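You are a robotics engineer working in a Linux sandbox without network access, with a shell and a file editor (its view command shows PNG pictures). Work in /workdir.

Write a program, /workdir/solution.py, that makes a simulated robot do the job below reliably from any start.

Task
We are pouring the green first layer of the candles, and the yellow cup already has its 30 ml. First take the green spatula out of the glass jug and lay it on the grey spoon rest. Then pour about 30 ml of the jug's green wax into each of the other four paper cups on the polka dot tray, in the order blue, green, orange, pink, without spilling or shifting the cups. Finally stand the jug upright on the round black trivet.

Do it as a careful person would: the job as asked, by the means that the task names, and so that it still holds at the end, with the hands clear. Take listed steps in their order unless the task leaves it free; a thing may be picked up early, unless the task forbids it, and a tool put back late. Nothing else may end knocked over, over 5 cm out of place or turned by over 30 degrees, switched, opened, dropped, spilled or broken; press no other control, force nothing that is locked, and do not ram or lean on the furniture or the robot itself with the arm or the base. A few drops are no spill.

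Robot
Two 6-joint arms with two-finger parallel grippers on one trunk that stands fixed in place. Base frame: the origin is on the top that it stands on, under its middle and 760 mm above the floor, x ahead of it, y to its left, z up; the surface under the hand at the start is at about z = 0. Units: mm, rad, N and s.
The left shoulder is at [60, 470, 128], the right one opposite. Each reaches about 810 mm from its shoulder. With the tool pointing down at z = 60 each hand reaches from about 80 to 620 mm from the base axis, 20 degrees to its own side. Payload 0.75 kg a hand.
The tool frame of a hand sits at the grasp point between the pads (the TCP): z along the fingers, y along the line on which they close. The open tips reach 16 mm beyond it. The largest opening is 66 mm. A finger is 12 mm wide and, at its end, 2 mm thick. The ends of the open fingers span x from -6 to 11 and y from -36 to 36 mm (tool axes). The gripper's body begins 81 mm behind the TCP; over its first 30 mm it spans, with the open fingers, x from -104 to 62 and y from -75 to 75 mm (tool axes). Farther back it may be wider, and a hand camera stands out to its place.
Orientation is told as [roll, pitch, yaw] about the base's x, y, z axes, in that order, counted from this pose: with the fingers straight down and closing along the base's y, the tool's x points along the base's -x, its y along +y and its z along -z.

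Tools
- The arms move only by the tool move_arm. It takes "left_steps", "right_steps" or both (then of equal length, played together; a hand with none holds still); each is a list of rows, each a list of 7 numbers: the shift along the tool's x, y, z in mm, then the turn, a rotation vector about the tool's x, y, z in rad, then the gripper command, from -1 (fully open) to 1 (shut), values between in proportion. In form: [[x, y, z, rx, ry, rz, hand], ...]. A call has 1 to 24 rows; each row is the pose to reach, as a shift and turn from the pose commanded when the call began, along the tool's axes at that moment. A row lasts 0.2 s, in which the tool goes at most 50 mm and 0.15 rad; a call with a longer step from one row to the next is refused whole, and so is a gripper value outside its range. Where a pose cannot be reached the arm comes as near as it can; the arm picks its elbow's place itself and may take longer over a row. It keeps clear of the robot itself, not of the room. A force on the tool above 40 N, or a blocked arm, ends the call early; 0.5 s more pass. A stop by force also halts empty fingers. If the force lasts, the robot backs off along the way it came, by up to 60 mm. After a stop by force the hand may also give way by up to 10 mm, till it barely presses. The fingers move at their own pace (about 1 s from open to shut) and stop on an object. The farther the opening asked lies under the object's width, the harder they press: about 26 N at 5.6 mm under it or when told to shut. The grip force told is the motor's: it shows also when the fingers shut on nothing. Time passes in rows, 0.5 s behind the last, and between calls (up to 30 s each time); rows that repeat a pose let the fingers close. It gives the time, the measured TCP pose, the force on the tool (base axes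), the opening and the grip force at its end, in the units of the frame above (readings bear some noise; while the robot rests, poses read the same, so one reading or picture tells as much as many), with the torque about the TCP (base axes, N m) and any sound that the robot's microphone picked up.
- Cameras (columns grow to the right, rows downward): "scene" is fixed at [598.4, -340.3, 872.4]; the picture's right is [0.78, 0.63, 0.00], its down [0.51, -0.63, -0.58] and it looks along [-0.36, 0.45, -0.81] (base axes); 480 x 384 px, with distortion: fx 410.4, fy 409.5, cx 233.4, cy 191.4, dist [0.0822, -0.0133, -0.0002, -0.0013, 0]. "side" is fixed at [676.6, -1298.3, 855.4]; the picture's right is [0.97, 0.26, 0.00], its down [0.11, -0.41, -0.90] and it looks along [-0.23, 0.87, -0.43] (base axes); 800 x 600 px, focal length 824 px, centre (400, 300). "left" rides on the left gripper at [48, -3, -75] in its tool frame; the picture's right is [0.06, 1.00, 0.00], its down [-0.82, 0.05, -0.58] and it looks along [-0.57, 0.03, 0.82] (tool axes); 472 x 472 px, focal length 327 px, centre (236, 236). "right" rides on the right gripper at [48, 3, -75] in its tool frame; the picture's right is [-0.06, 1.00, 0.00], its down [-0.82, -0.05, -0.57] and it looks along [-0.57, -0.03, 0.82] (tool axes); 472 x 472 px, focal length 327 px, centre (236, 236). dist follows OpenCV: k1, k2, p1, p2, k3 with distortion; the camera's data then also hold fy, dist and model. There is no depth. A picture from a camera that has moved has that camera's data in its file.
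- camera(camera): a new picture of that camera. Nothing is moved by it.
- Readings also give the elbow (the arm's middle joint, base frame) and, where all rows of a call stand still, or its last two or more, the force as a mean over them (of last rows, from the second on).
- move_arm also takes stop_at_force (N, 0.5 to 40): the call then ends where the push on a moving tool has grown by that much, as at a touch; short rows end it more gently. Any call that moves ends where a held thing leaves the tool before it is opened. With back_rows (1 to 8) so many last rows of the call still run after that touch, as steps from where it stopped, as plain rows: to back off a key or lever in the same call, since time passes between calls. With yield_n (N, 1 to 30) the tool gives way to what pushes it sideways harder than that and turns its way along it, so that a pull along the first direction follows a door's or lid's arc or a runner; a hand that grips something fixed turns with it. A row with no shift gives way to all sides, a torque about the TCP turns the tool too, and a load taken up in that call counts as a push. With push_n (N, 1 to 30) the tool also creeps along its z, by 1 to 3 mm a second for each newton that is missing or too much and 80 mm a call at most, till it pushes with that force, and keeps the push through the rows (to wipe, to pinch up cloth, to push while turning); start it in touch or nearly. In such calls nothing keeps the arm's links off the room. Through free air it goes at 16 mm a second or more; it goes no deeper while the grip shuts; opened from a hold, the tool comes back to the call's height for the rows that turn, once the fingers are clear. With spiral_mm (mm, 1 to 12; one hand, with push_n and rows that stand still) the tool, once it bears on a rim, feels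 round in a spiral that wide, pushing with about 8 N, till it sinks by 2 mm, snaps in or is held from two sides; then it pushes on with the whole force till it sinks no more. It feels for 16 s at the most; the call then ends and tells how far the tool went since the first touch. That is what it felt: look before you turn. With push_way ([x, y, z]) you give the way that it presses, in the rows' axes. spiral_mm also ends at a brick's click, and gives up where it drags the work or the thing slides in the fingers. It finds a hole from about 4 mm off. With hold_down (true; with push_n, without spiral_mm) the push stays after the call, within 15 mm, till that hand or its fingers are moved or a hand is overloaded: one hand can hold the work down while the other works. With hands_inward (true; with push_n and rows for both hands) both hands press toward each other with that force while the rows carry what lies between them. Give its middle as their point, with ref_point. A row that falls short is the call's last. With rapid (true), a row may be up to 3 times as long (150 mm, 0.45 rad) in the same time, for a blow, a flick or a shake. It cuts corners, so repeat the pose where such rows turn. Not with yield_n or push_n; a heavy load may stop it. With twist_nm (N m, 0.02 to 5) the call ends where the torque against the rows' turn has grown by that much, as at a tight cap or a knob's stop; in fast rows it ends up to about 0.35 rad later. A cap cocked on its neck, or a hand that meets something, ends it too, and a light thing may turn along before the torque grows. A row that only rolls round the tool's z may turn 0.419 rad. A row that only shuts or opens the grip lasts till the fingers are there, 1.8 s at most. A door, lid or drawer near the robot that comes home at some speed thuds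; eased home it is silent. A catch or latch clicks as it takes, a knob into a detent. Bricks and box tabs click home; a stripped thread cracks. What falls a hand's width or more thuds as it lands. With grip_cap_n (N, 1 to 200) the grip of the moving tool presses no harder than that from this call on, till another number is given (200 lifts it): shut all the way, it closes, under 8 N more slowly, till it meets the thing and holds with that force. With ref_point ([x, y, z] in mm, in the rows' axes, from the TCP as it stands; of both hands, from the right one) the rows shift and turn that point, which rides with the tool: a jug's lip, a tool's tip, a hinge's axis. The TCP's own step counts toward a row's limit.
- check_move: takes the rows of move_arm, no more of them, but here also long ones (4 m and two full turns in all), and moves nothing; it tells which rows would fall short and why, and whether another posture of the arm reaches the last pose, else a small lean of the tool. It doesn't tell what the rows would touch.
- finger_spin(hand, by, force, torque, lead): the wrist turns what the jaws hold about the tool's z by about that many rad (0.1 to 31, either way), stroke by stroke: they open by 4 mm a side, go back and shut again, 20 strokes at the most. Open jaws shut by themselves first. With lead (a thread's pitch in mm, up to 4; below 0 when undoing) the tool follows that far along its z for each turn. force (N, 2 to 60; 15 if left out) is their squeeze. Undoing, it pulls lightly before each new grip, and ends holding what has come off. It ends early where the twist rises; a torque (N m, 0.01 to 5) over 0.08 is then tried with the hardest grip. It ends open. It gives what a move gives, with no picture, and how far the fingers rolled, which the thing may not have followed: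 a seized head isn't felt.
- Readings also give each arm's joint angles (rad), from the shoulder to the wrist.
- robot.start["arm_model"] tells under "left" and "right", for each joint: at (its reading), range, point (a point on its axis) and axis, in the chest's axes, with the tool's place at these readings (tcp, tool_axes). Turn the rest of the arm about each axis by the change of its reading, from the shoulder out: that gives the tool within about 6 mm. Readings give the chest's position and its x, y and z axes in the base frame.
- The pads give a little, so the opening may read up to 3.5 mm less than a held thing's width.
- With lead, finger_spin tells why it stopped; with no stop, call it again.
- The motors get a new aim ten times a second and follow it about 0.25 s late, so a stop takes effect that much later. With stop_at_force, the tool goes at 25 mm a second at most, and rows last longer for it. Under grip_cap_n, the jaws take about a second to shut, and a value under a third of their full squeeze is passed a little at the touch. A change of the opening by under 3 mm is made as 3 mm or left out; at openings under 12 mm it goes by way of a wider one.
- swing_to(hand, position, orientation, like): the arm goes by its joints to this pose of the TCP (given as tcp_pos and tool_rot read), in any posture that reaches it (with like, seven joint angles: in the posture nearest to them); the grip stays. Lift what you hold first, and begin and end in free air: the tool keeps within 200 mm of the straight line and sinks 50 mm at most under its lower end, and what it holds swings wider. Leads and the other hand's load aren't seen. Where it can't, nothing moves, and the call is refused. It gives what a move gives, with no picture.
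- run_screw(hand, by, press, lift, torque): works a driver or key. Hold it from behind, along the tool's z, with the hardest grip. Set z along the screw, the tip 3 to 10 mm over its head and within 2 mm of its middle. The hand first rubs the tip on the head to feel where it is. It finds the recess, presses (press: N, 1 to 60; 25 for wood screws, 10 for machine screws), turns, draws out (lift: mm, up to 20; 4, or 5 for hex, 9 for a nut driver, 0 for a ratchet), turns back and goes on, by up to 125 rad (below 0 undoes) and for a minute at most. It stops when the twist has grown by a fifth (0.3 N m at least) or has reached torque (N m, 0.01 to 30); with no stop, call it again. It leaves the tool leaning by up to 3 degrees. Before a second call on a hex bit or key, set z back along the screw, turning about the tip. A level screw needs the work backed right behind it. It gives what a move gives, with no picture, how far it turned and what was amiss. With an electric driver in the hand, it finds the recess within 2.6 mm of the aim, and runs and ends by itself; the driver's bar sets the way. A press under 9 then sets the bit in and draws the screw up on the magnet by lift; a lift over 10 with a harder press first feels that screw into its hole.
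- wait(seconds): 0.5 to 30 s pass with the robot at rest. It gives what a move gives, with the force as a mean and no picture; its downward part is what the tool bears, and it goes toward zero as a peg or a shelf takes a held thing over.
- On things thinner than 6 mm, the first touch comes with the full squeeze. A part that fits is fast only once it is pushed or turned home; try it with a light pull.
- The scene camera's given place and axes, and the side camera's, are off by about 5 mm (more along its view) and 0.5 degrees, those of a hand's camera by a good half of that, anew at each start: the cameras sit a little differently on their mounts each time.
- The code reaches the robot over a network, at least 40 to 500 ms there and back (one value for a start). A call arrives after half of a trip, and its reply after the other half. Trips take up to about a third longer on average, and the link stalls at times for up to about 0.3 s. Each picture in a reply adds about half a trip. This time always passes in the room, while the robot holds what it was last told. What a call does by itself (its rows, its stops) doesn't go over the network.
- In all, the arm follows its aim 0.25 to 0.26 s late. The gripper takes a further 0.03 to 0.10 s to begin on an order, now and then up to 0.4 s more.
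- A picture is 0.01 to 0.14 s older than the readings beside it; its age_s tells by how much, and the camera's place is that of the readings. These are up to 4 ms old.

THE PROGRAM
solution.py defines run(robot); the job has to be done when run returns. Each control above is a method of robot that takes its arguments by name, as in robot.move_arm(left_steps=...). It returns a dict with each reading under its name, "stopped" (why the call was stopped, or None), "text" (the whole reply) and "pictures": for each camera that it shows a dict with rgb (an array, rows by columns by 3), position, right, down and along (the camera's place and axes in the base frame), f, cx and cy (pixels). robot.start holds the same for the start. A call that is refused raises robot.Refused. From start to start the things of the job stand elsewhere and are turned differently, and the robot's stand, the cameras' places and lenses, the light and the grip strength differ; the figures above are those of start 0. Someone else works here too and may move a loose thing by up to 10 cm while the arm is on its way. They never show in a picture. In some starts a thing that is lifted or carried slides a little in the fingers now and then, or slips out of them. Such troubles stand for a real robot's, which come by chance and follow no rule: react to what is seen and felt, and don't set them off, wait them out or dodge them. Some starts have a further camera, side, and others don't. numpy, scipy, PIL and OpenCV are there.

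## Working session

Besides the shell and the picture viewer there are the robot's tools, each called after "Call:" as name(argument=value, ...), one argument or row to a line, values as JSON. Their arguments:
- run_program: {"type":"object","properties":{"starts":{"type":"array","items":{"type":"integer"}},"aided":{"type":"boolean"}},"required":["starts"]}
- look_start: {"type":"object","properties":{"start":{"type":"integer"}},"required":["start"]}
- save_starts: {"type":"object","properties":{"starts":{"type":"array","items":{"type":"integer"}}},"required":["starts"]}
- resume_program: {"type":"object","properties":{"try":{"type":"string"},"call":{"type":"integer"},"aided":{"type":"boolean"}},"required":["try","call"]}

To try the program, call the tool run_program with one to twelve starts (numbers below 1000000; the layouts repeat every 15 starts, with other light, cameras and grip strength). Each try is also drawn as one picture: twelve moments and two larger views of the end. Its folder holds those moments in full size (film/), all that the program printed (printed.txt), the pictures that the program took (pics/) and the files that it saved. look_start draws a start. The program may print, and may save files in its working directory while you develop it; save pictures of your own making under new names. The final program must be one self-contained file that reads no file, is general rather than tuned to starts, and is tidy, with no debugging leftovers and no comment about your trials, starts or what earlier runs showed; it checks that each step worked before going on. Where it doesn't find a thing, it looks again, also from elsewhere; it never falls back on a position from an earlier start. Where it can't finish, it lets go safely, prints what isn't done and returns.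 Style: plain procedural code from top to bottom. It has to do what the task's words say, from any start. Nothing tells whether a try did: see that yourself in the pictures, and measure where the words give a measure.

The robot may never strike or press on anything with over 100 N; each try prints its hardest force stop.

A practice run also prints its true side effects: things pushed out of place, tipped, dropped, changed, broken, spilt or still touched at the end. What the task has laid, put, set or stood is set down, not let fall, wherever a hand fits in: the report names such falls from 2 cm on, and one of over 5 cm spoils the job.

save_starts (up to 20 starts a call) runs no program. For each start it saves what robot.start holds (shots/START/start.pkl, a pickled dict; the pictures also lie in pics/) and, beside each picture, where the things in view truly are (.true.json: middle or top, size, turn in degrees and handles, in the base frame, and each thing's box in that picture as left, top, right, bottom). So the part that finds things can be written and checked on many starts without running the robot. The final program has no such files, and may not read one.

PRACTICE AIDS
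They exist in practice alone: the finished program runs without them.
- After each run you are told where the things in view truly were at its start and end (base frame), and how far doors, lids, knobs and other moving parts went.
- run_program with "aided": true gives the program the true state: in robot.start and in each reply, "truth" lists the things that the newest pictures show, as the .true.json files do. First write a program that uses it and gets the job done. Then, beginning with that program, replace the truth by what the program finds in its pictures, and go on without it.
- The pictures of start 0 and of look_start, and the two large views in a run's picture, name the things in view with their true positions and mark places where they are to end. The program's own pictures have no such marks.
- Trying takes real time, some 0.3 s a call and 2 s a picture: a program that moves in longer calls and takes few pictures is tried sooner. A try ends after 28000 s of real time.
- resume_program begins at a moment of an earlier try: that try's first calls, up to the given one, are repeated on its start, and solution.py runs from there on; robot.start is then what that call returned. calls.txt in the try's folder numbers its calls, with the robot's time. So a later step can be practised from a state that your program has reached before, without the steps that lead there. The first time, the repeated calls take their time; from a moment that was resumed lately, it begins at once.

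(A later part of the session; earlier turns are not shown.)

```bash
cd /workdir; ls; ls dev runs; cat dev/base.py dev/mot.py
```

```text
dev
pics
runs
shots
solution.py
start0
view
dev:
ba0.pkl
ba0.py
base.py
cal.pkl
calib.pkl
crop.py
e1.py
e2.py
e3.py
e4.py
e5.py
e6.py
e7.py
mont.py
mot.py
pr.sh
summ.py
t1.py
t2.py
t3.py
t4.py
t5.py
t6.py
t7.py
t8.py
vis.py

runs:
002_start0
003_start0
003_start3
003_start7
004_start7
005_start7
006_start7
007_start7
008_start1
008_start2
008_start4
008_start5
008_start6
008_start9
import numpy as np, cv2, pickle, time, os
from scipy.spatial.transform import Rotation as Rot
R0=np.diag([-1.,1,-1])
CAM={'left':(np.array([48.,-3,-75]),np.array([[0.06,1.0,0.0],[-0.82,0.05,-0.58],[-0.57,0.03,0.82]])),
     'right':(np.array([48.,3,-75]),np.array([[-0.06,1.0,0.0],[-0.82,-0.05,-0.57],[-0.57,-0.03,0.82]]))}
S={}
def rpy2R(r): return Rot.from_euler('xyz',r).as_matrix()@R0
def R2rpy(R): return Rot.from_matrix(R@R0).as_euler('xyz')
def pose(r,h): return np.array(r[h+'_tcp_pos'],float), rpy2R(r[h+'_tool_rot'])
def unit(v): v=np.asarray(v,float); return v/np.linalg.norm(v)
def init(robot):
    S['robot']=robot; S['last']=robot.start; S['cmd']={h:pose(robot.start,h) for h in('left','right')}; S['grip']={'left':-1,'right':-1}; S['log']=[]; setup_model(robot.start)
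def rec(tag,r):
    S['last']=r; S['log'].append((tag,dict(r),{h:(S['cmd'][h][0].copy(),S['cmd'][h][1].copy()) for h in S['cmd']})); return r
def dump(): pickle.dump(S['log'],open('log.pkl','wb'))
def show(r,h='left'):
    p,R=pose(r,h); pc,Rc=S['cmd'][h]
    print(' t',r['t'],h,'p',p,'err',np.round(p-pc,1),'rerr',np.round(np.degrees(Rot.from_matrix(R@Rc.T).as_rotvec()),1),'F',r[h+'_contact_force'],'M',r[h+'_moment'],'w',r[h+'_gripper_width'],'g',r[h+'_grip_force'],'q',r[h+'_joint angles'],r['stopped'],list(r.get('pictures',{})))
def follow(h,poses,grip=None,**kw):
    if grip is not None: S['grip'][h]=grip
    for i in range(0,len(poses),24):
        p0,Ra=S['cmd'][h]; rows=[]
        for p,R in poses[i:i+24]:
            rows.append([float(v) for v in list(Ra.T@(p-p0))+list(Rot.from_matrix(Ra.T@R).as_rotvec())+[S['grip'][h]]])
        r=S['robot'].move_arm(**{h+'_steps':rows},**kw); S['cmd'][h]=poses[i:i+24][-1]
        rec('move',r)
        if r['stopped']: print('STOP',r['stopped']); S['cmd'][h]=pose(r,h); break
    return r
def line(a,b,mm=30,rad=0.12):
    p0,Ra=a; p,R=b; rv=Rot.from_matrix(R@Ra.T).as_rotvec()
    n=max(1,int(np.ceil(max(np.linalg.norm(p-p0)/mm,np.linalg.norm(rv)/rad))))
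    return [(p0+(p-p0)*k/n,Rot.from_rotvec(rv*k/n).as_matrix()@Ra) for k in range(1,n+1)]
def go(h,p,R=None,grip=None,mm=30,rad=0.12,**kw):
    if R is None: R=S['cmd'][h][1]
    return follow(h,line(S['cmd'][h],(np.array(p,float),R),mm,rad),grip,**kw)
def toolR(heading,lean):
    # fingers lean by `lean` toward `heading`; camera behind
    return Rot.from_euler('z',heading,degrees=True).as_matrix()@Rot.from_euler('y',-lean,degrees=True).as_matrix()@R0
def view_pose(h,target,heading,down,dist):
    R=toolR(heading,(90-down)-35); c,ax=CAM[h]
    cam=np.array(target,float)-dist*(R@unit(ax[2]))
    return cam-R@c,R
def snap(c):
    r=S['robot'].camera(camera=c); S['log'].append(('cam',dict(r),{h:S['cmd'][h] for h in S['cmd']})); return r['pictures'][c]
JI=[0,1,3,4,5,6]
def setup_model(start):
    S['model']={}
    for h in('left','right'):
        m=start['arm_model'][h]; c=np.array(start['chest position'],float)
        ax=np.array(m['axis'])[JI]; ax/=np.linalg.norm(ax,axis=1)[:,None]
        u,_,vt=np.linalg.svd(np.array(m['tool_axes']).T)
        S['model'][h]=dict(at=np.array(m['at'])[JI],rng=np.array(m['range'])[JI],pt=np.array(m['point'])[JI]+c,ax=ax,tcp=np.array(m['tcp'])+c,R=u@vt)
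def rotm(a,t):
    K=np.array([[0,-a[2],a[1]],[a[2],0,-a[0]],[-a[1],a[0],0]]); return np.eye(3)+np.sin(t)*K+(1-np.cos(t))*K@K
def fk(h,q):
    m=S['model'][h]; R=np.eye(3); t=np.zeros(3); P=[];A=[]
    for i in range(6):
        P.append(R@m['pt'][i]+t); A.append(R@m['ax'][i])
        Ri=rotm(m['ax'][i],q[i]-m['at'][i]); t=t+R@(m['pt'][i]-Ri@m['pt'][i]); R=R@Ri
    return R@m['tcp']+t,R@m['R'],np.array(P),np.array(A)
def ik(h,p,R,q0,it=40):
    q=np.array(q0,float)
    for k in range(it):
        pf,Rf,P,A=fk(h,q); e=np.r_[(p-pf)/200,cv2.Rodrigues(R@Rf.T)[0].ravel()]
        if np.abs(e).max()<1e-4: return q
        J=np.vstack([np.cross(A,pf-P).T/200,A.T]); d=J.T@np.linalg.solve(J@J.T+1e-4*np.eye(6),e)
        q+=d*min(1,0.4/np.abs(d).max())
    return None
def margin(h,q):
    if q is None: return -9
    r=S['model'][h]['rng']; return min((q-r[:,0]).min(),(r[:,1]-q).min())
def joints(r,h): return np.array(r[h+'_joint angles'])[JI]
def path_margin(h,poses,q):
    mm=9
    for p,R in poses:
        q=ik(h,p,R,q); mm=min(mm,margin(h,q))
        if q is None: break
    return mm,q
def Rz(d): return Rot.from_euler('z',d,degrees=True).as_matrix()
def Ry(d): return Rot.from_euler('y',d,degrees=True).as_matrix()
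def Rx(d): return Rot.from_euler('x',d,degrees=True).as_matrix()
np.set_printoptions(linewidth=200,suppress=True,precision=1)
def start2(robot,s,resume=None):
    S['robot']=robot; st=pickle.load(open(f'/workdir/shots/{s}/start.pkl','rb')); setup_model(st); S['log']=[]
    B=pickle.load(open('/workdir/dev/cal.pkl','rb')); S['dq']={h:B[s,h][:6] for h in('left','right')}; S['mount']={h:B[s,h][6:12] for h in('left','right')}
    S['last']=robot.start; S['cmd']={h:pose(robot.start,h) for h in('left','right')}; S['grip']={'left':-1,'right':-1}
    S['trim']={h:np.zeros(6) for h in S['cmd']}; S['aim']={h:joints(robot.start,h)+S['dq'][h] for h in S['cmd']}
    if resume:
        S.update(pickle.load(open(resume,'rb')))
def save_state(name): pickle.dump({k:v for k,v in S.items() if k not in('robot','log','model')},open(name,'wb')); print('state',name,'t',S['last']['t'])
def qtrue(h): return ik(h,*pose(S['last'],h),joints(S['last'],h))+S['dq'][h]
def tpose(h): return fk(h,qtrue(h))[:2]
def aim(h): return fk(h,S['aim'][h])[:2]
def runq(h,qs,grip=None,trim=None,**kw):
    t0=S['trim'][h]; t1=t0 if trim is None else trim; n=len(qs)
    poses=[fk(h,q-S['dq'][h]+t0+(t1-t0)*(k+1)/n)[:2] for k,q in enumerate(qs)]
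    S['trim'][h]=t1; S['aim'][h]=qs[-1]
    r=follow(h,poses,grip,**kw)
    odd=[l for l in r['text'].split('\n') if not l.startswith(('t:','left_','right_','chest','left joints allow','right joints allow'))]
    if odd: print('   !!',odd)
    if r['stopped'] or 'out of reach' in r['text']:
        S['cmd'][h]=pose(r,h); S['aim'][h]=qtrue(h); S['trim'][h]=np.zeros(6)
    return r
def qpath(h,poses):
    q=S['aim'][h]; qs=[]
    for p,R in poses:
        q=ik(h,p,R,q)
        if margin(h,q)<0.02 or q[0]>1.32: raise RuntimeError(f'unreachable {h} {p} {q}')
        qs.append(q)
    return qs
def settle(h,n=3,tol=1.0):
    for k in range(n):
        p,R=tpose(h); pa,Ra=aim(h)
        if np.linalg.norm(p-pa)<tol and np.degrees(Rot.from_matrix(R@Ra.T).magnitude())<tol*0.4: break
        runq(h,[S['aim'][h]]*2,trim=S['trim'][h]+0.9*(S['aim'][h]-qtrue(h)))
def ease(n): 
    u=np.arange(1,n+1)/n; return u*u*(3-2*u)
def mv(h,p,R=None,grip=None,mm=30,rad=0.1,keep=False,fix=0,smooth=False,**kw):
    p0,Ra=aim(h); R=Ra if R is None else R; p=np.array(p,float); rv=Rot.from_matrix(R@Ra.T).as_rotvec()
    n=max(1,int(np.ceil(max(np.linalg.norm(p-p0)/mm,np.linalg.norm(rv)/rad)*(1.5 if smooth else 1))))
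    us=ease(n) if smooth else np.arange(1,n+1)/n
    r=runq(h,qpath(h,[(p0+(p-p0)*u,Rot.from_rotvec(rv*u).as_matrix()@Ra) for u in us]),grip,None if keep else S.get('sag',{}).get(h,np.zeros(6)),**kw)
    if fix: settle(h,fix)
    return r
def grip(h,g,**kw): return runq(h,[S['aim'][h]],g,**kw)
def width(w): return 1-2*w/66
def rep(tag,h='left'):
    p,R=tpose(h); pa,Ra=aim(h); r=S['last']
    print(tag,'t',r['t'],'p',p,'err',p-pa,np.degrees(Rot.from_matrix(R@Ra.T).as_rotvec()),'F',r[h+'_contact_force'],'w',r[h+'_gripper_width'],'g',r[h+'_grip_force'])
def truth(names,cam='scene'):
    r=S['robot'].camera(camera=cam); S['log'].append(('cam',dict(r),dict(S['cmd']))); out=[t for t in r['truth'] if any(n in t['name'] for n in names)]
    for t in out: print('      ',{k:v for k,v in t.items() if k not in('size','box')})
    return out
def ik_branch(h,p,R,sign):
    best=None
    q1=np.arctan2(p[1]-(470 if h=='left' else -470),p[0]-60)*(-1 if h=='left' else 1)
    for q4 in(0,1.2,-1.2):
      for q6 in(0,1.5,-1.5):
        q=ik(h,p,R,[q1,0.2,1.4,q4,sign*0.7,q6])
        if q is None: continue
        if q[4]*sign<0: q[3]+=np.pi; q[4]*=-1; q[5]+=np.pi
        q=(q+np.pi)%(2*np.pi)-np.pi
        if margin(h,q)>0.02: return q
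def swing(h,p,R,sign):
    q=ik_branch(h,p,R,sign); qr=q-S['dq'][h]; pr,Rr=fk(h,qr)[:2]
    r=S['robot'].swing_to(hand=h,position=[float(v) for v in pr],orientation=[float(v) for v in R2rpy(Rr)],like=[float(v) for v in np.insert(qr,2,0)])
    S['cmd'][h]=(pr,Rr); S['aim'][h]=q; S['trim'][h]=np.zeros(6); rec('move',r); print('swing',np.round(q,2).tolist(),r[h+'_joint angles'],r['stopped'])
def watch_pose(cup,direction,out=130,z=300,lean=19):
    R=toolR(direction+180,lean); cam=np.array([cup[0]+out*np.cos(np.radians(direction)),cup[1]+out*np.sin(np.radians(direction)),z])
    return cam-R@CAM['right'][0],R
LIP=np.array([63,0,98.])
def jug_tool(lip,heading,tilt):
    Rj=Rz(heading)@Ry(tilt); return np.array(lip)+Rj@(S['hold'][0]-LIP),Rj@S['hold'][1]
def jug_now():
    p,R=tpose('left'); Rj=R@S['hold'][1].T; lip=p+Rj@(LIP-S['hold'][0])
    return lip,np.degrees(np.arctan2(-Rj[0,1],Rj[1,1])),np.degrees(np.arctan2(-Rj[2,0],Rj[2,2])),np.degrees(np.arcsin(Rj[2,1]))
def jug_path(a,b,n):
    a=np.array(a,float);b=np.array(b,float)
    return [jug_tool(v[:3],v[3],v[4]) for v in (a+(b-a)*u for u in ease(n))]
def jmove(h,q,grip=None):
    q0=S['aim'][h]; n=2
    while True:
        qs=[q0+(q-q0)*k/n for k in range(n+1)]; P=[fk(h,x)[:2] for x in qs]
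        if max(np.linalg.norm(a[0]-b[0])/42+0 for a,b in zip(P,P[1:]))<1 and max(Rot.from_matrix(a[1]@b[1].T).magnitude() for a,b in zip(P,P[1:]))<0.135: break
        n+=1
    return runq(h,qs[1:]+[q],grip,np.zeros(6))
def look(h,target,turn,down,dist,absolute=False):
    sh=np.array([60,470 if h=='left' else -470]); target=np.array(target,float)
    base=0 if absolute else np.degrees(np.arctan2(target[1]-sh[1],target[0]-sh[0]))
    best=None
    for dt in(0,-10,10,-20,20,-35,35):
      for dd in(0,-7,7,-14,-22):
        for ds in(0,-30,30,60):
            hd=base+turn+dt; dn=down+dd; cost=abs(dt)/10+abs(dd)/6+abs(ds)/25
            if best and cost>=best[0]: continue
            R=toolR(hd,69-dn); cam=target-(dist+ds)*(Rz(hd)@Ry(dn)@[1,0,0]); p=cam-R@CAM[h][0]
            if p[2]<225: continue
            q=ik_branch(h,p,R,1)
            if q is None or margin(h,q)<0.1 or q[0]>1.24 or q[2]<0.45 or q[4]<0.3: continue
            best=(cost,q,dt,dd,ds)
    if best is None: print('no view',h,target,turn,down); return
    jmove(h,best[1]); print('look',h,turn,down,dist,best[2:],np.round(best[1],1)); return snap(h)
def start3(robot):
    S['robot']=robot; setup_model(robot.start); S['log']=[]; S['dq']={h:np.zeros(6) for h in('left','right')}
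    S['last']=robot.start; S['cmd']={h:pose(robot.start,h) for h in('left','right')}; S['grip']={'left':-1,'right':-1}
    S['trim']={h:np.zeros(6) for h in S['cmd']}; S['aim']={h:joints(robot.start,h) for h in S['cmd']}
```

```bash
cd /workdir; cat dev/vis.py dev/e7.py dev/ba0.py dev/t8.py dev/mont.py
```

```text
exec(open('/workdir/dev/base.py').read())
from scipy.optimize import least_squares
from scipy.ndimage import map_coordinates
def cam_of(pic): return np.array(pic['position'],float), ortho(np.array([pic['right'],pic['down'],pic['along']]).T)
def ortho(M):
    u,_,vt=np.linalg.svd(M); return u@vt
def proj(pic,P,cam=None):
    c,R=cam or cam_of(pic); X=(np.asarray(P,float)-c)@R; z=np.maximum(X[...,2],1); x=X[...,0]/z; y=X[...,1]/z
    if pic.get('dist') is not None:
        k1,k2,p1,p2,k3=pic['dist']; r2=np.minimum(x*x+y*y,1.5); g=1+k1*r2+k2*r2**2+k3*r2**3
        x,y=x*g+2*p1*x*y+p2*(r2+2*x*x),y*g+p1*(r2+2*y*y)+2*p2*x*y
    return np.stack([pic['cx']+pic['f']*x-0.5,pic['cy']+pic.get('fy',pic['f'])*y-0.5],-1)
def samp(img,uv): return map_coordinates(img,[uv[...,1],uv[...,0]],order=1,mode='constant')
def circle(c,r,z,n=48):
    a=np.arange(n)*2*np.pi/n; return np.stack([c[0]+r*np.cos(a),c[1]+r*np.sin(a),np.full(n,z)],1)
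def shifted(cam,d):
    return cam[0]+d[:3], Rot.from_rotvec(d[3:]).as_matrix()@cam[1]
def draw(im,uv,col,s=1):
    for u,v in uv.reshape(-1,2):
        if abs(u)<5000 and abs(v)<5000: cv2.circle(im,(int(round((u+.5)*s-.5)),int(round((v+.5)*s-.5))),0 if s<2 else 1,col,-1)
def big(pic,s=1): return cv2.resize(pic['rgb'][:,:,::-1],None,fx=s,fy=s,interpolation=cv2.INTER_CUBIC)
def tile(ims,cols):
    ims=list(ims)
    H=max(i.shape[0] for i in ims); W=max(i.shape[1] for i in ims)
    ims=[cv2.copyMakeBorder(i,0,H-i.shape[0],0,W-i.shape[1],0) for i in ims]
    while len(ims)%cols: ims.append(np.zeros_like(ims[0]))
    return np.vstack([np.hstack(ims[k:k+cols]) for k in range(0,len(ims),cols)])
def run(robot):
    start3(robot); PARK=np.array([0.1,-0.35,1.6,0,1.75,0.1])
    jmove('right',PARK); jmove('left',PARK); snap('scene')
    if 'side' in robot.start['pictures']: snap('side')
    T=[310,-30,70]
    for a in[(-60,55,300),(-20,45,330),(0,68,290),(30,55,270),(65,62,310)]: look('right',T,*a)
    jmove('right',PARK)
    for a in[(-65,62,310),(-30,55,270),(0,68,290),(20,45,330),(60,55,300)]: look('left',T,*a)
    look('left',[260,270,15],0,70,300); look('left',[260,270,15],-70,60,300)
    J=[440,170,90]
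    look('left',J,0,50,300); look('left',J,-70,75,230); look('left',J,70,75,230); look('left',J,0,72,230)
    look('left',[580,40,18],0,60,330)
    jmove('left',PARK)
    dump()
exec(open('dev/vis.py').read())
import json
np.set_printoptions(linewidth=200,suppress=True,precision=1)
def camx(v,x):
    P,A,Ra,c,Rc=v['P'],v['A'],v['R'],*v['cam']
    p1,R1,_,_=fk(v['h'],v['q']+x[:6]); p0,R0_,_,_=fk(v['h'],v['q'])
    dR=R1@R0_.T
    return p1+dR@(c-p0)+R1@x[6:9], Rot.from_rotvec(R1@x[9:12]).as_matrix()@dR@Rc
res_all={}
for s in(0,3,7):
    st=pickle.load(open(f'shots/{s}/start.pkl','rb')); setup_model(st)
    L=pickle.load(open(f'runs/003_start{s}/log.pkl','rb')); T=json.load(open(f'shots/{s}/pics/000_scene.true.json'))['things']
    cups=[x['centre'] for x in T if x['name']=='wicked paper cup']; D=pickle.load(open('dev/calib.pkl','rb'))[s]; k=0; V=[]
    for i,(tag,r,c) in enumerate(L):
        if tag=='move': last=r; continue
        h=list(r['pictures'])[0]
        if h=='side': continue
        pic=r['pictures'][h]; q=joints(last,h); p,R,P,A=fk(h,q); v=dict(h=h,pic=pic,q=q,P=P,A=A,R=R,cam=cam_of(pic),i=i,obs=None); V.append(v)
        if i<10 or 39<i<48: continue
        d=D[k][2]; k+=1
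        # outer edge against the coloured wall and ridge elsewhere
        g=cv2.GaussianBlur(np.log(pic['rgb'].min(2).astype(np.float32)+12),(0,0),0.6)
        Pp=np.vstack([circle(c,35.6,84) for c in cups]); c2=shifted(v['cam'],d); uv=proj(pic,Pp,c2)
        Tn=np.vstack([np.roll(u,-1,0)-np.roll(u,1,0) for u in uv.reshape(-1,48,2)]); N=np.c_[Tn[:,1],-Tn[:,0]]; N/=np.linalg.norm(N,axis=1)[:,None]
        ctr=np.repeat(uv.reshape(-1,48,2).mean(1),48,0); N*=np.sign(((uv-ctr)*N).sum(1))[:,None]
        o=np.arange(-2.5,2.51,.1); U=uv[:,None]+o[None,:,None]*N[:,None]
        gl=cv2.GaussianBlur(pic['rgb'].min(2).astype(np.float32),(0,0),0.6)
        sc=samp(gl,U-0.7*N[:,None])-samp(gl,U+0.7*N[:,None]); kk=sc.argmax(1); ok=(sc.max(1)>12)&(kk>0)&(kk<len(o)-1)&((uv>8)&(uv<464)).all(1)
        v['obs']=(np.flatnonzero(ok),(uv+o[kk][:,None]*N)[ok],N[ok])
    for h in('left','right'):
        W=[v for v in V if v['h']==h and v['obs'] is not None]
        def f(x):
            Pp=np.vstack([circle(c[:2]+x[14+2*j:16+2*j],36+x[12],84+x[13]) for j,c in enumerate(np.array(cups))])
            r=[((proj(v['pic'],Pp[v['obs'][0]],camx(v,x))-v['obs'][1])*v['obs'][2]).sum(1)/3 for v in W]
            return np.r_[np.concatenate(r),x[:6]/0.04,x[6:9]/2.5,x[9:12]/0.005,x[12]/2,x[13]/1,x[14:]/0.3]
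        res=least_squares(f,np.zeros(24),loss='soft_l1',f_scale=0.2,x_scale='jac'); x=res.x
        print(s,h,'dq',np.degrees(x[:6]),'mount',x[6:9],np.degrees(x[9:12]),'r,z',x[12:14],'med px',np.median(np.abs(res.fun[:-24]*3)).round(2))
        res_all[s,h]=x
        for v in V:
            if v['h']==h: v['true']=camx(v,x)
    res_all[s]=V
pickle.dump(res_all,open('dev/ba0.pkl','wb'))
exec(open('dev/vis.py').read())
exec(open('dev/mot.py').read())
np.set_printoptions(linewidth=200,suppress=True,precision=2)
def normals(uv):
    T=np.roll(uv,-1,0)-np.roll(uv,1,0); N=np.c_[T[:,1],-T[:,0]]; N/=np.linalg.norm(N,axis=1)[:,None]
    return N*np.sign(((uv-uv.mean(0))*N).sum())
def edge(img,uv,N,w,sign,thr):
    o=np.arange(-w,w+.01,.1); U=uv[:,None]+o[None,:,None]*N[:,None]
    sc=sign*(samp(img,U-0.7*N[:,None])-samp(img,U+0.7*N[:,None])); k=sc.argmax(1)
    return uv+o[k][:,None]*N,(sc.max(1)>thr)&(k>0)&(k<len(o)-1)&((uv>4)&(uv<467)).all(1)
def fit_rim(pic,cam,c,z=84):
    g=cv2.GaussianBlur(pic['rgb'].min(2).astype(np.float32),(0,0),0.6); c=np.array([*c[:2],z],float)
    for w in(6,4,2.5,2):
        uv=proj(pic,circle(c,37.7,c[2],72),cam); N=normals(uv); t,ok=edge(g,uv,N,w,1,10)
        r=least_squares(lambda x:((proj(pic,circle(x,37.7,x[2],72),cam)-t)*N).sum(1)[ok],c,loss='cauchy',f_scale=0.4); c=r.x
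    return c,ok.sum(),np.median(np.abs(r.fun))
def fit_wax(pic,cam,c):
    g=cv2.GaussianBlur(pic['rgb'].max(2).astype(np.float32),(0,0),0.6); best=(-1e9,)
    def vis(P):
        s=(c[2]-cam[0][2])/(P[:,2]-cam[0][2]); Q=cam[0]+(P-cam[0])*s[:,None]; return np.hypot(*(Q[:,:2]-c[:2]).T)<31
    for d in np.arange(20,80,.5):
        P=circle(c,34.5-d*0.115,c[2]-d,72); uv=proj(pic,P,cam); N=normals(uv); v=vis(P)
        if v.sum()<15: continue
        s=np.mean((samp(g,uv+2*N)-samp(g,uv-2*N))[v]*(samp(g,uv-3*N)[v]<70))
        if s>best[0]: best=(s,d)
    if best[0]<20: return None
    x=np.array([34.5-best[1]*0.115,best[1]])
    for w in(4,2.5):
        P=circle(c,x[0],c[2]-x[1],72); uv=proj(pic,P,cam); N=normals(uv); t,ok=edge(g,uv,N,w,-1,15); ok&=vis(P)
        r=least_squares(lambda x:((proj(pic,circle(c,x[0],c[2]-x[1],72),cam)-t)*N).sum(1)[ok],x,loss='cauchy',f_scale=0.4); x=r.x
    return x,ok.sum(),round(np.median(np.abs(r.fun)),2)
if __name__=='__main__':
  B=pickle.load(open('dev/ba0.pkl','rb'))
  for s in(0,3,7):
    R=[]
    for v in B[s]:
        if v['h']!='right' or v['obs'] is None: continue
        uv=proj(v['pic'],circle([317,-149],38,84),v['true'])
        if uv.min()<5 or uv.max()>465: continue
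        c,n,e=fit_rim(v['pic'],v['true'],[317,-149]); w=fit_wax(v['pic'],v['true'],c)
        if w and n>55 and w[1]>25: R.append([*c,*w[0],w[1]])
    print(s,len(R),'\n',np.array(R))
  st=pickle.load(open('shots/7/start.pkl','rb')); setup_model(st); x=B[7,'right']
  L=pickle.load(open('runs/007_start7/log.pkl','rb'))
  for tag,r,c in L:
    if tag=='move': last=r; continue
    if 'right' not in r['pictures']: continue
    pic=r['pictures']['right']; q=joints(last,'right'); p1,R1=fk('right',q+x[:6])[:2]; p0,Ra=fk('right',q)[:2]; c0,Rc=cam_of(pic); dR=R1@Ra.T
    cam=(p1+dR@(c0-p0)+R1@x[6:9],Rot.from_rotvec(R1@x[9:12]).as_matrix()@dR@Rc)
    c,n,e=fit_rim(pic,cam,[333,-59]); print(last['t'],c,n,fit_wax(pic,cam,c))
import sys, cv2, glob, numpy as np, os
# usage: mont.py out cols scale files...
out,cols,sc=sys.argv[1],int(sys.argv[2]),float(sys.argv[3]); fs=sys.argv[4:]
ims=[]
for f in fs:
    im=cv2.imread(f); im=cv2.resize(im,None,fx=sc,fy=sc,interpolation=cv2.INTER_CUBIC if sc>1 else cv2.INTER_AREA)
    cv2.putText(im,os.path.basename(f)[:-4],(3,14),0,0.5,(0,255,255),1); ims.append(im)
H=max(i.shape[0] for i in ims); W=max(i.shape[1] for i in ims)
ims=[cv2.copyMakeBorder(i,0,H-i.shape[0],0,W-i.shape[1],0) for i in ims]
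while len(ims)%cols: ims.append(np.zeros_like(ims[0]))
cv2.imwrite(out,np.vstack([np.hstack(ims[k:k+cols]) for k in range(0,len(ims),cols)]))
```

```bash
cd /workdir; ls runs/008_start1 runs/008_start1/pics | head -60; cat runs/008_start1/printed.txt | head -40; python dev/mont.py view/m1.png 5 0.8 $(ls runs/008_start1/pics/*.png | grep -v side)
```

```text
runs/008_start1:
calls.txt
film
film.png
log.pkl
pics
printed.txt
solution.py

runs/008_start1/pics:
000_left.json
000_left.png
000_right.json
000_right.png
000_scene.json
000_scene.png
000_side.json
000_side.png
003_scene.json
003_scene.png
004_side.json
004_side.png
006_right.json
006_right.png
009_right.json
009_right.png
011_right.json
011_right.png
013_right.json
013_right.png
016_right.json
016_right.png
020_left.json
020_left.png
022_left.json
022_left.png
024_left.json
024_left.png
027_left.json
027_left.png
029_left.json
029_left.png
032_left.json
032_left.png
034_left.json
034_left.png
037_left.json
037_left.png
039_left.json
039_left.png
042_left.json
042_left.png
044_left.json
044_left.png
047_left.json
047_left.png
look right -60 55 300 (10, 7, 0) [ 1.2  0.3  1.  -0.1  1.7  1. ]
look right -20 45 330 (10, 0, 0) [ 1.2 -0.3  1.8 -0.1  1.2  0.3]
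look right 0 68 290 (0, 0, 0) [ 1.   0.3  1.   0.   1.8 -0. ]
look right 30 55 270 (0, 0, 0) [ 0.9  0.1  1.4  0.2  1.4 -0.7]
look right 65 62 310 (0, 0, 0) [ 0.8  0.5  0.7  0.1  1.9 -1.3]
look left -65 62 310 (20, 0, 0) [ 0.9  0.6  0.5  0.1  1.9 -0.9]
look left -30 55 270 (0, 0, 0) [ 0.9  0.3  1.2  0.2  1.5 -0.7]
look left 0 68 290 (0, 0, 0) [ 1.1  0.6  0.5  0.   2.  -0. ]
look left 20 45 330 (-10, 0, 0) [ 1.2 -0.1  1.7 -0.1  1.2  0.3]
look left 60 55 300 (-20, 7, -30) [ 1.2  0.5  0.8 -0.1  1.7  0.8]
look left 0 70 300 (0, 7, 0) [ 0.8 -0.3  1.9 -0.   1.7 -0. ]
look left -70 60 300 (0, 0, 30) [ 0.3 -0.3  1.9  0.2  1.6 -1.7]
look left 0 50 300 (0, 0, 0) [ 0.7 -0.2  1.7  0.   1.3 -0. ]
look left -70 75 230 (0, 0, 0) [ 0.7  0.5  0.8 -0.1  1.8 -1.2]
look left 70 75 230 (0, 0, 0) [0.7 0.5 0.9 0.1 1.8 1.2]
look left 0 72 230 (0, 0, 0) [ 0.7  0.4  1.  -0.   1.8 -0. ]
look left 0 60 330 (0, -7, 30) [ 0.7  0.4  1.   0.   1.5 -0. ]
```

View /workdir/view/m1.png

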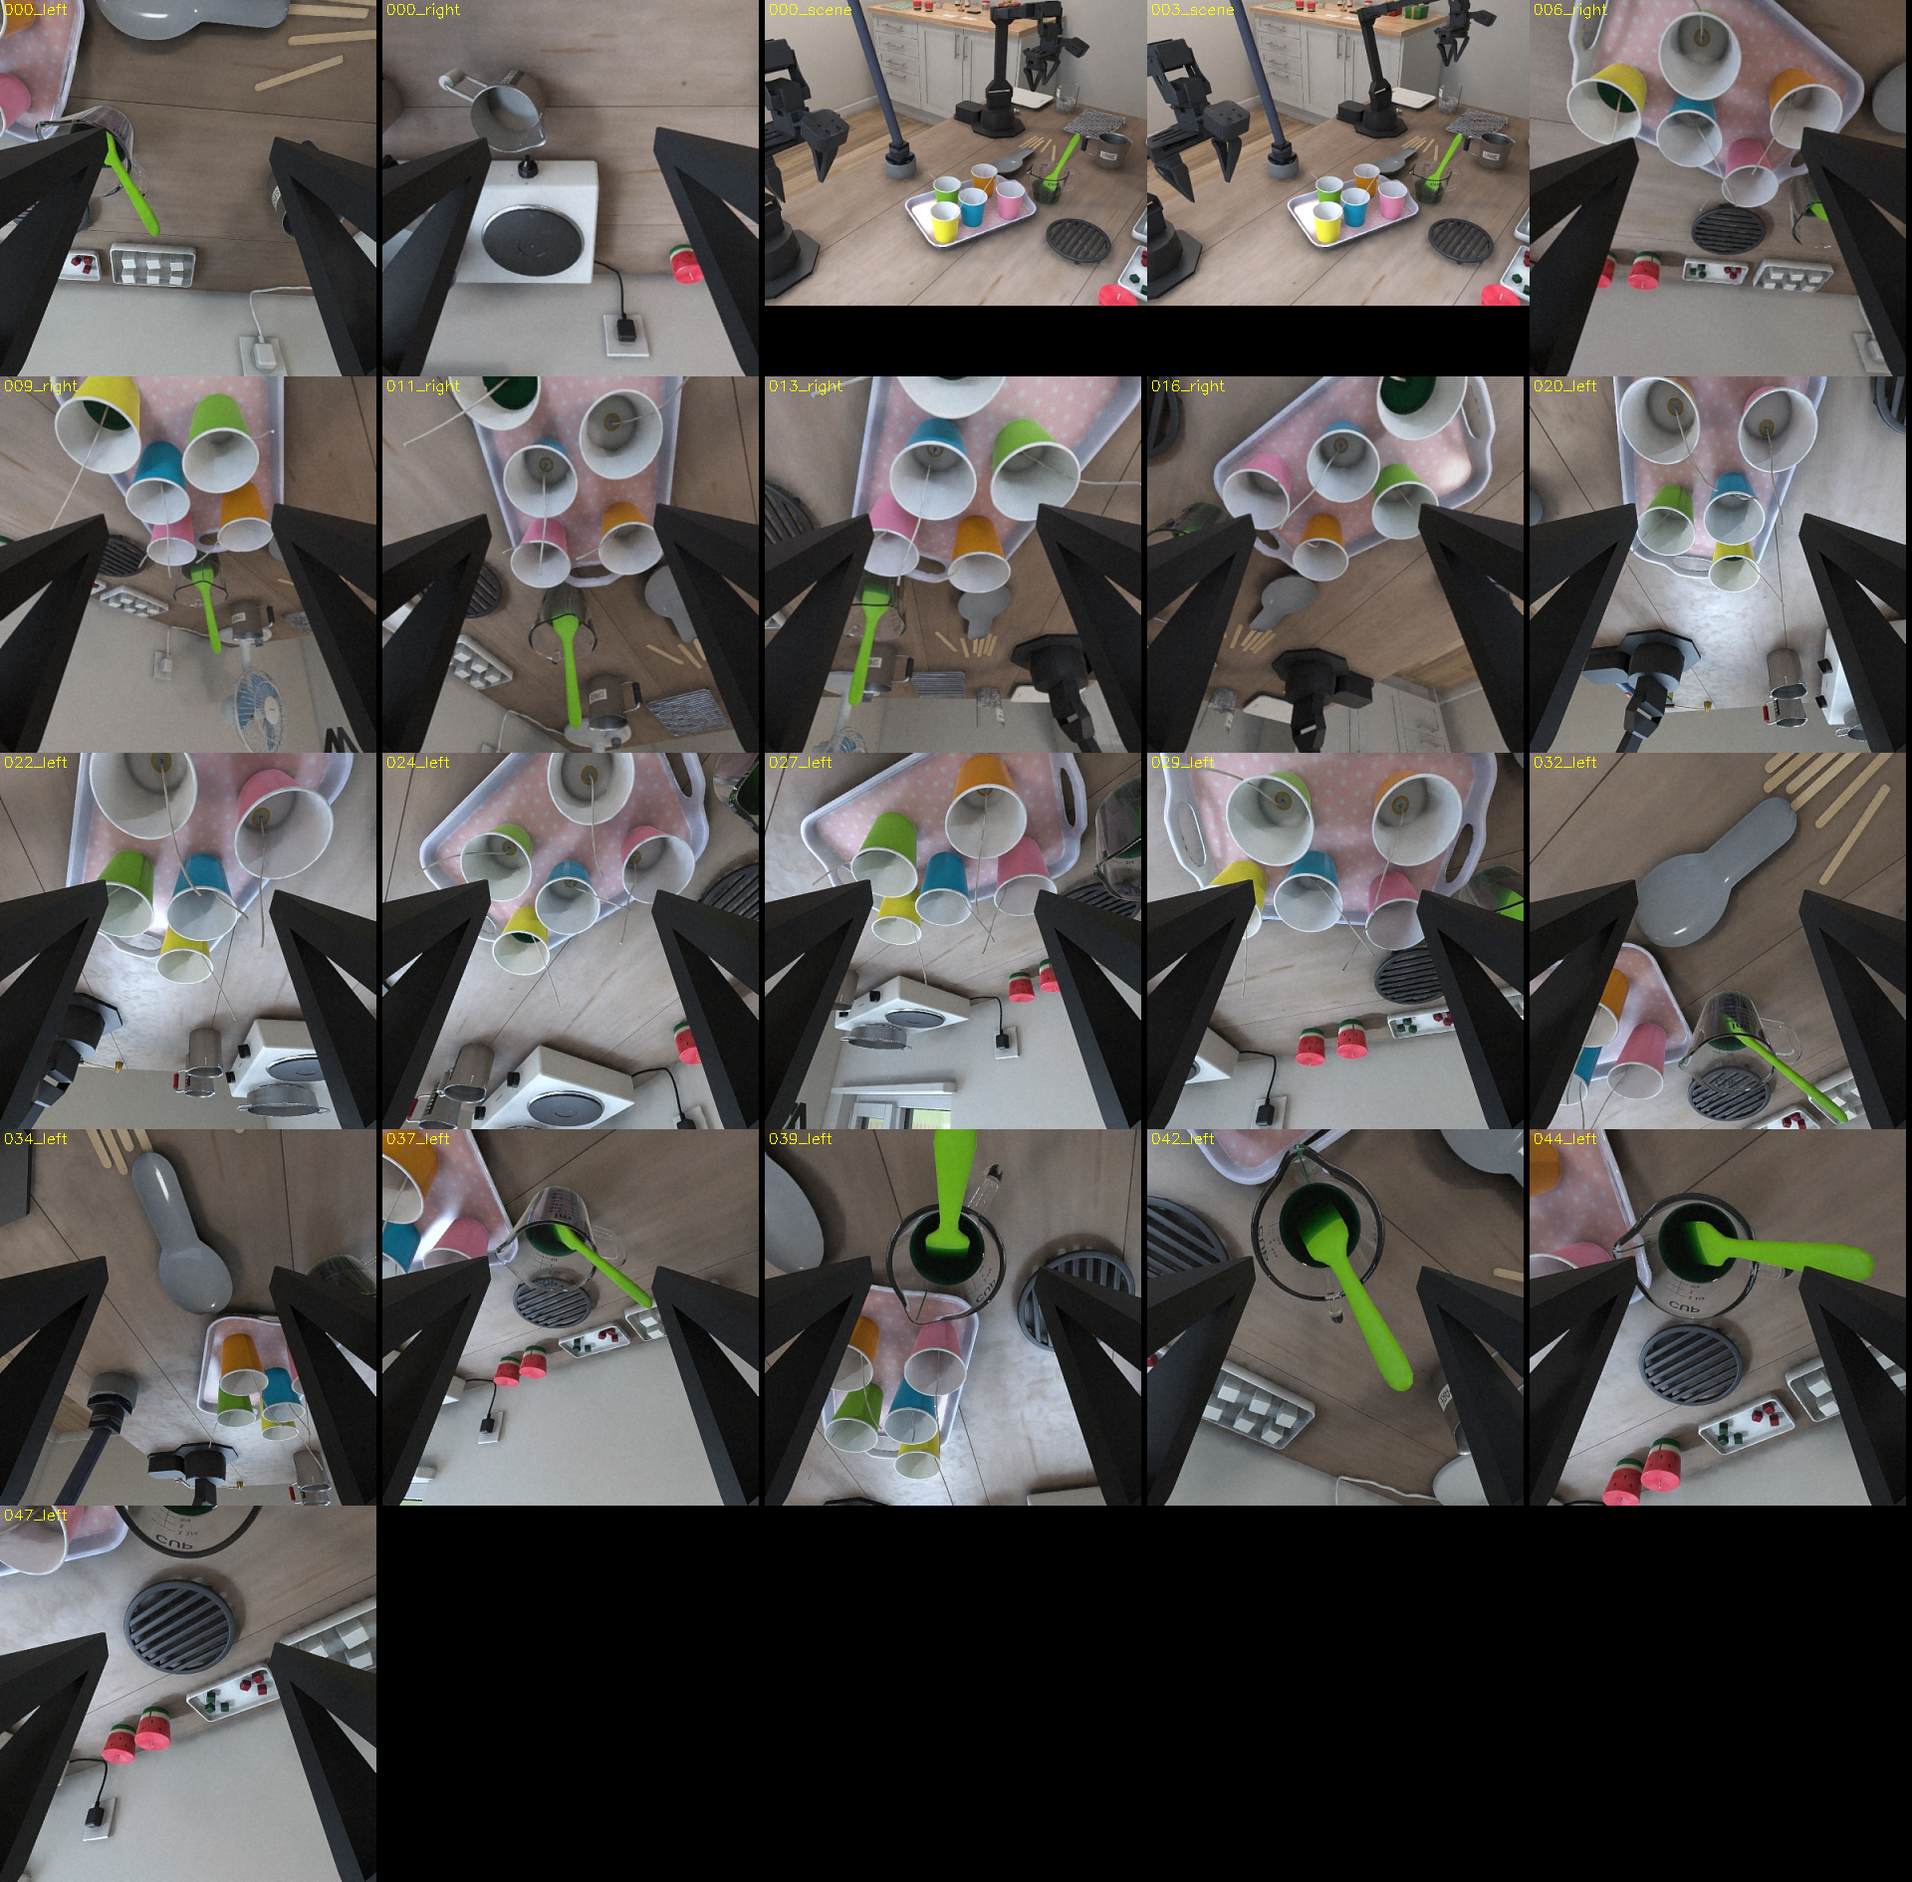

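```bash
cd /workdir; python dev/mont.py view/m1.png 6 0.62 $(for s in 2 4 5 6 9; do p=runs/008_start$s/pics; ls $p/003_scene.png $(ls $p/*_right.png | sed -n 4p) $(ls $p/*_left.png | sed -n '4p;7p;11p;13p'); done)
```

```text
ls: cannot access 'runs/008_start2/pics/003_scene.png': No such file or directory
ls: cannot access 'runs/008_start4/pics/003_scene.png': No such file or directory
ls: cannot access 'runs/008_start5/pics/003_scene.png': No such file or directory
ls: cannot access 'runs/008_start9/pics/003_scene.png': No such file or directory
```

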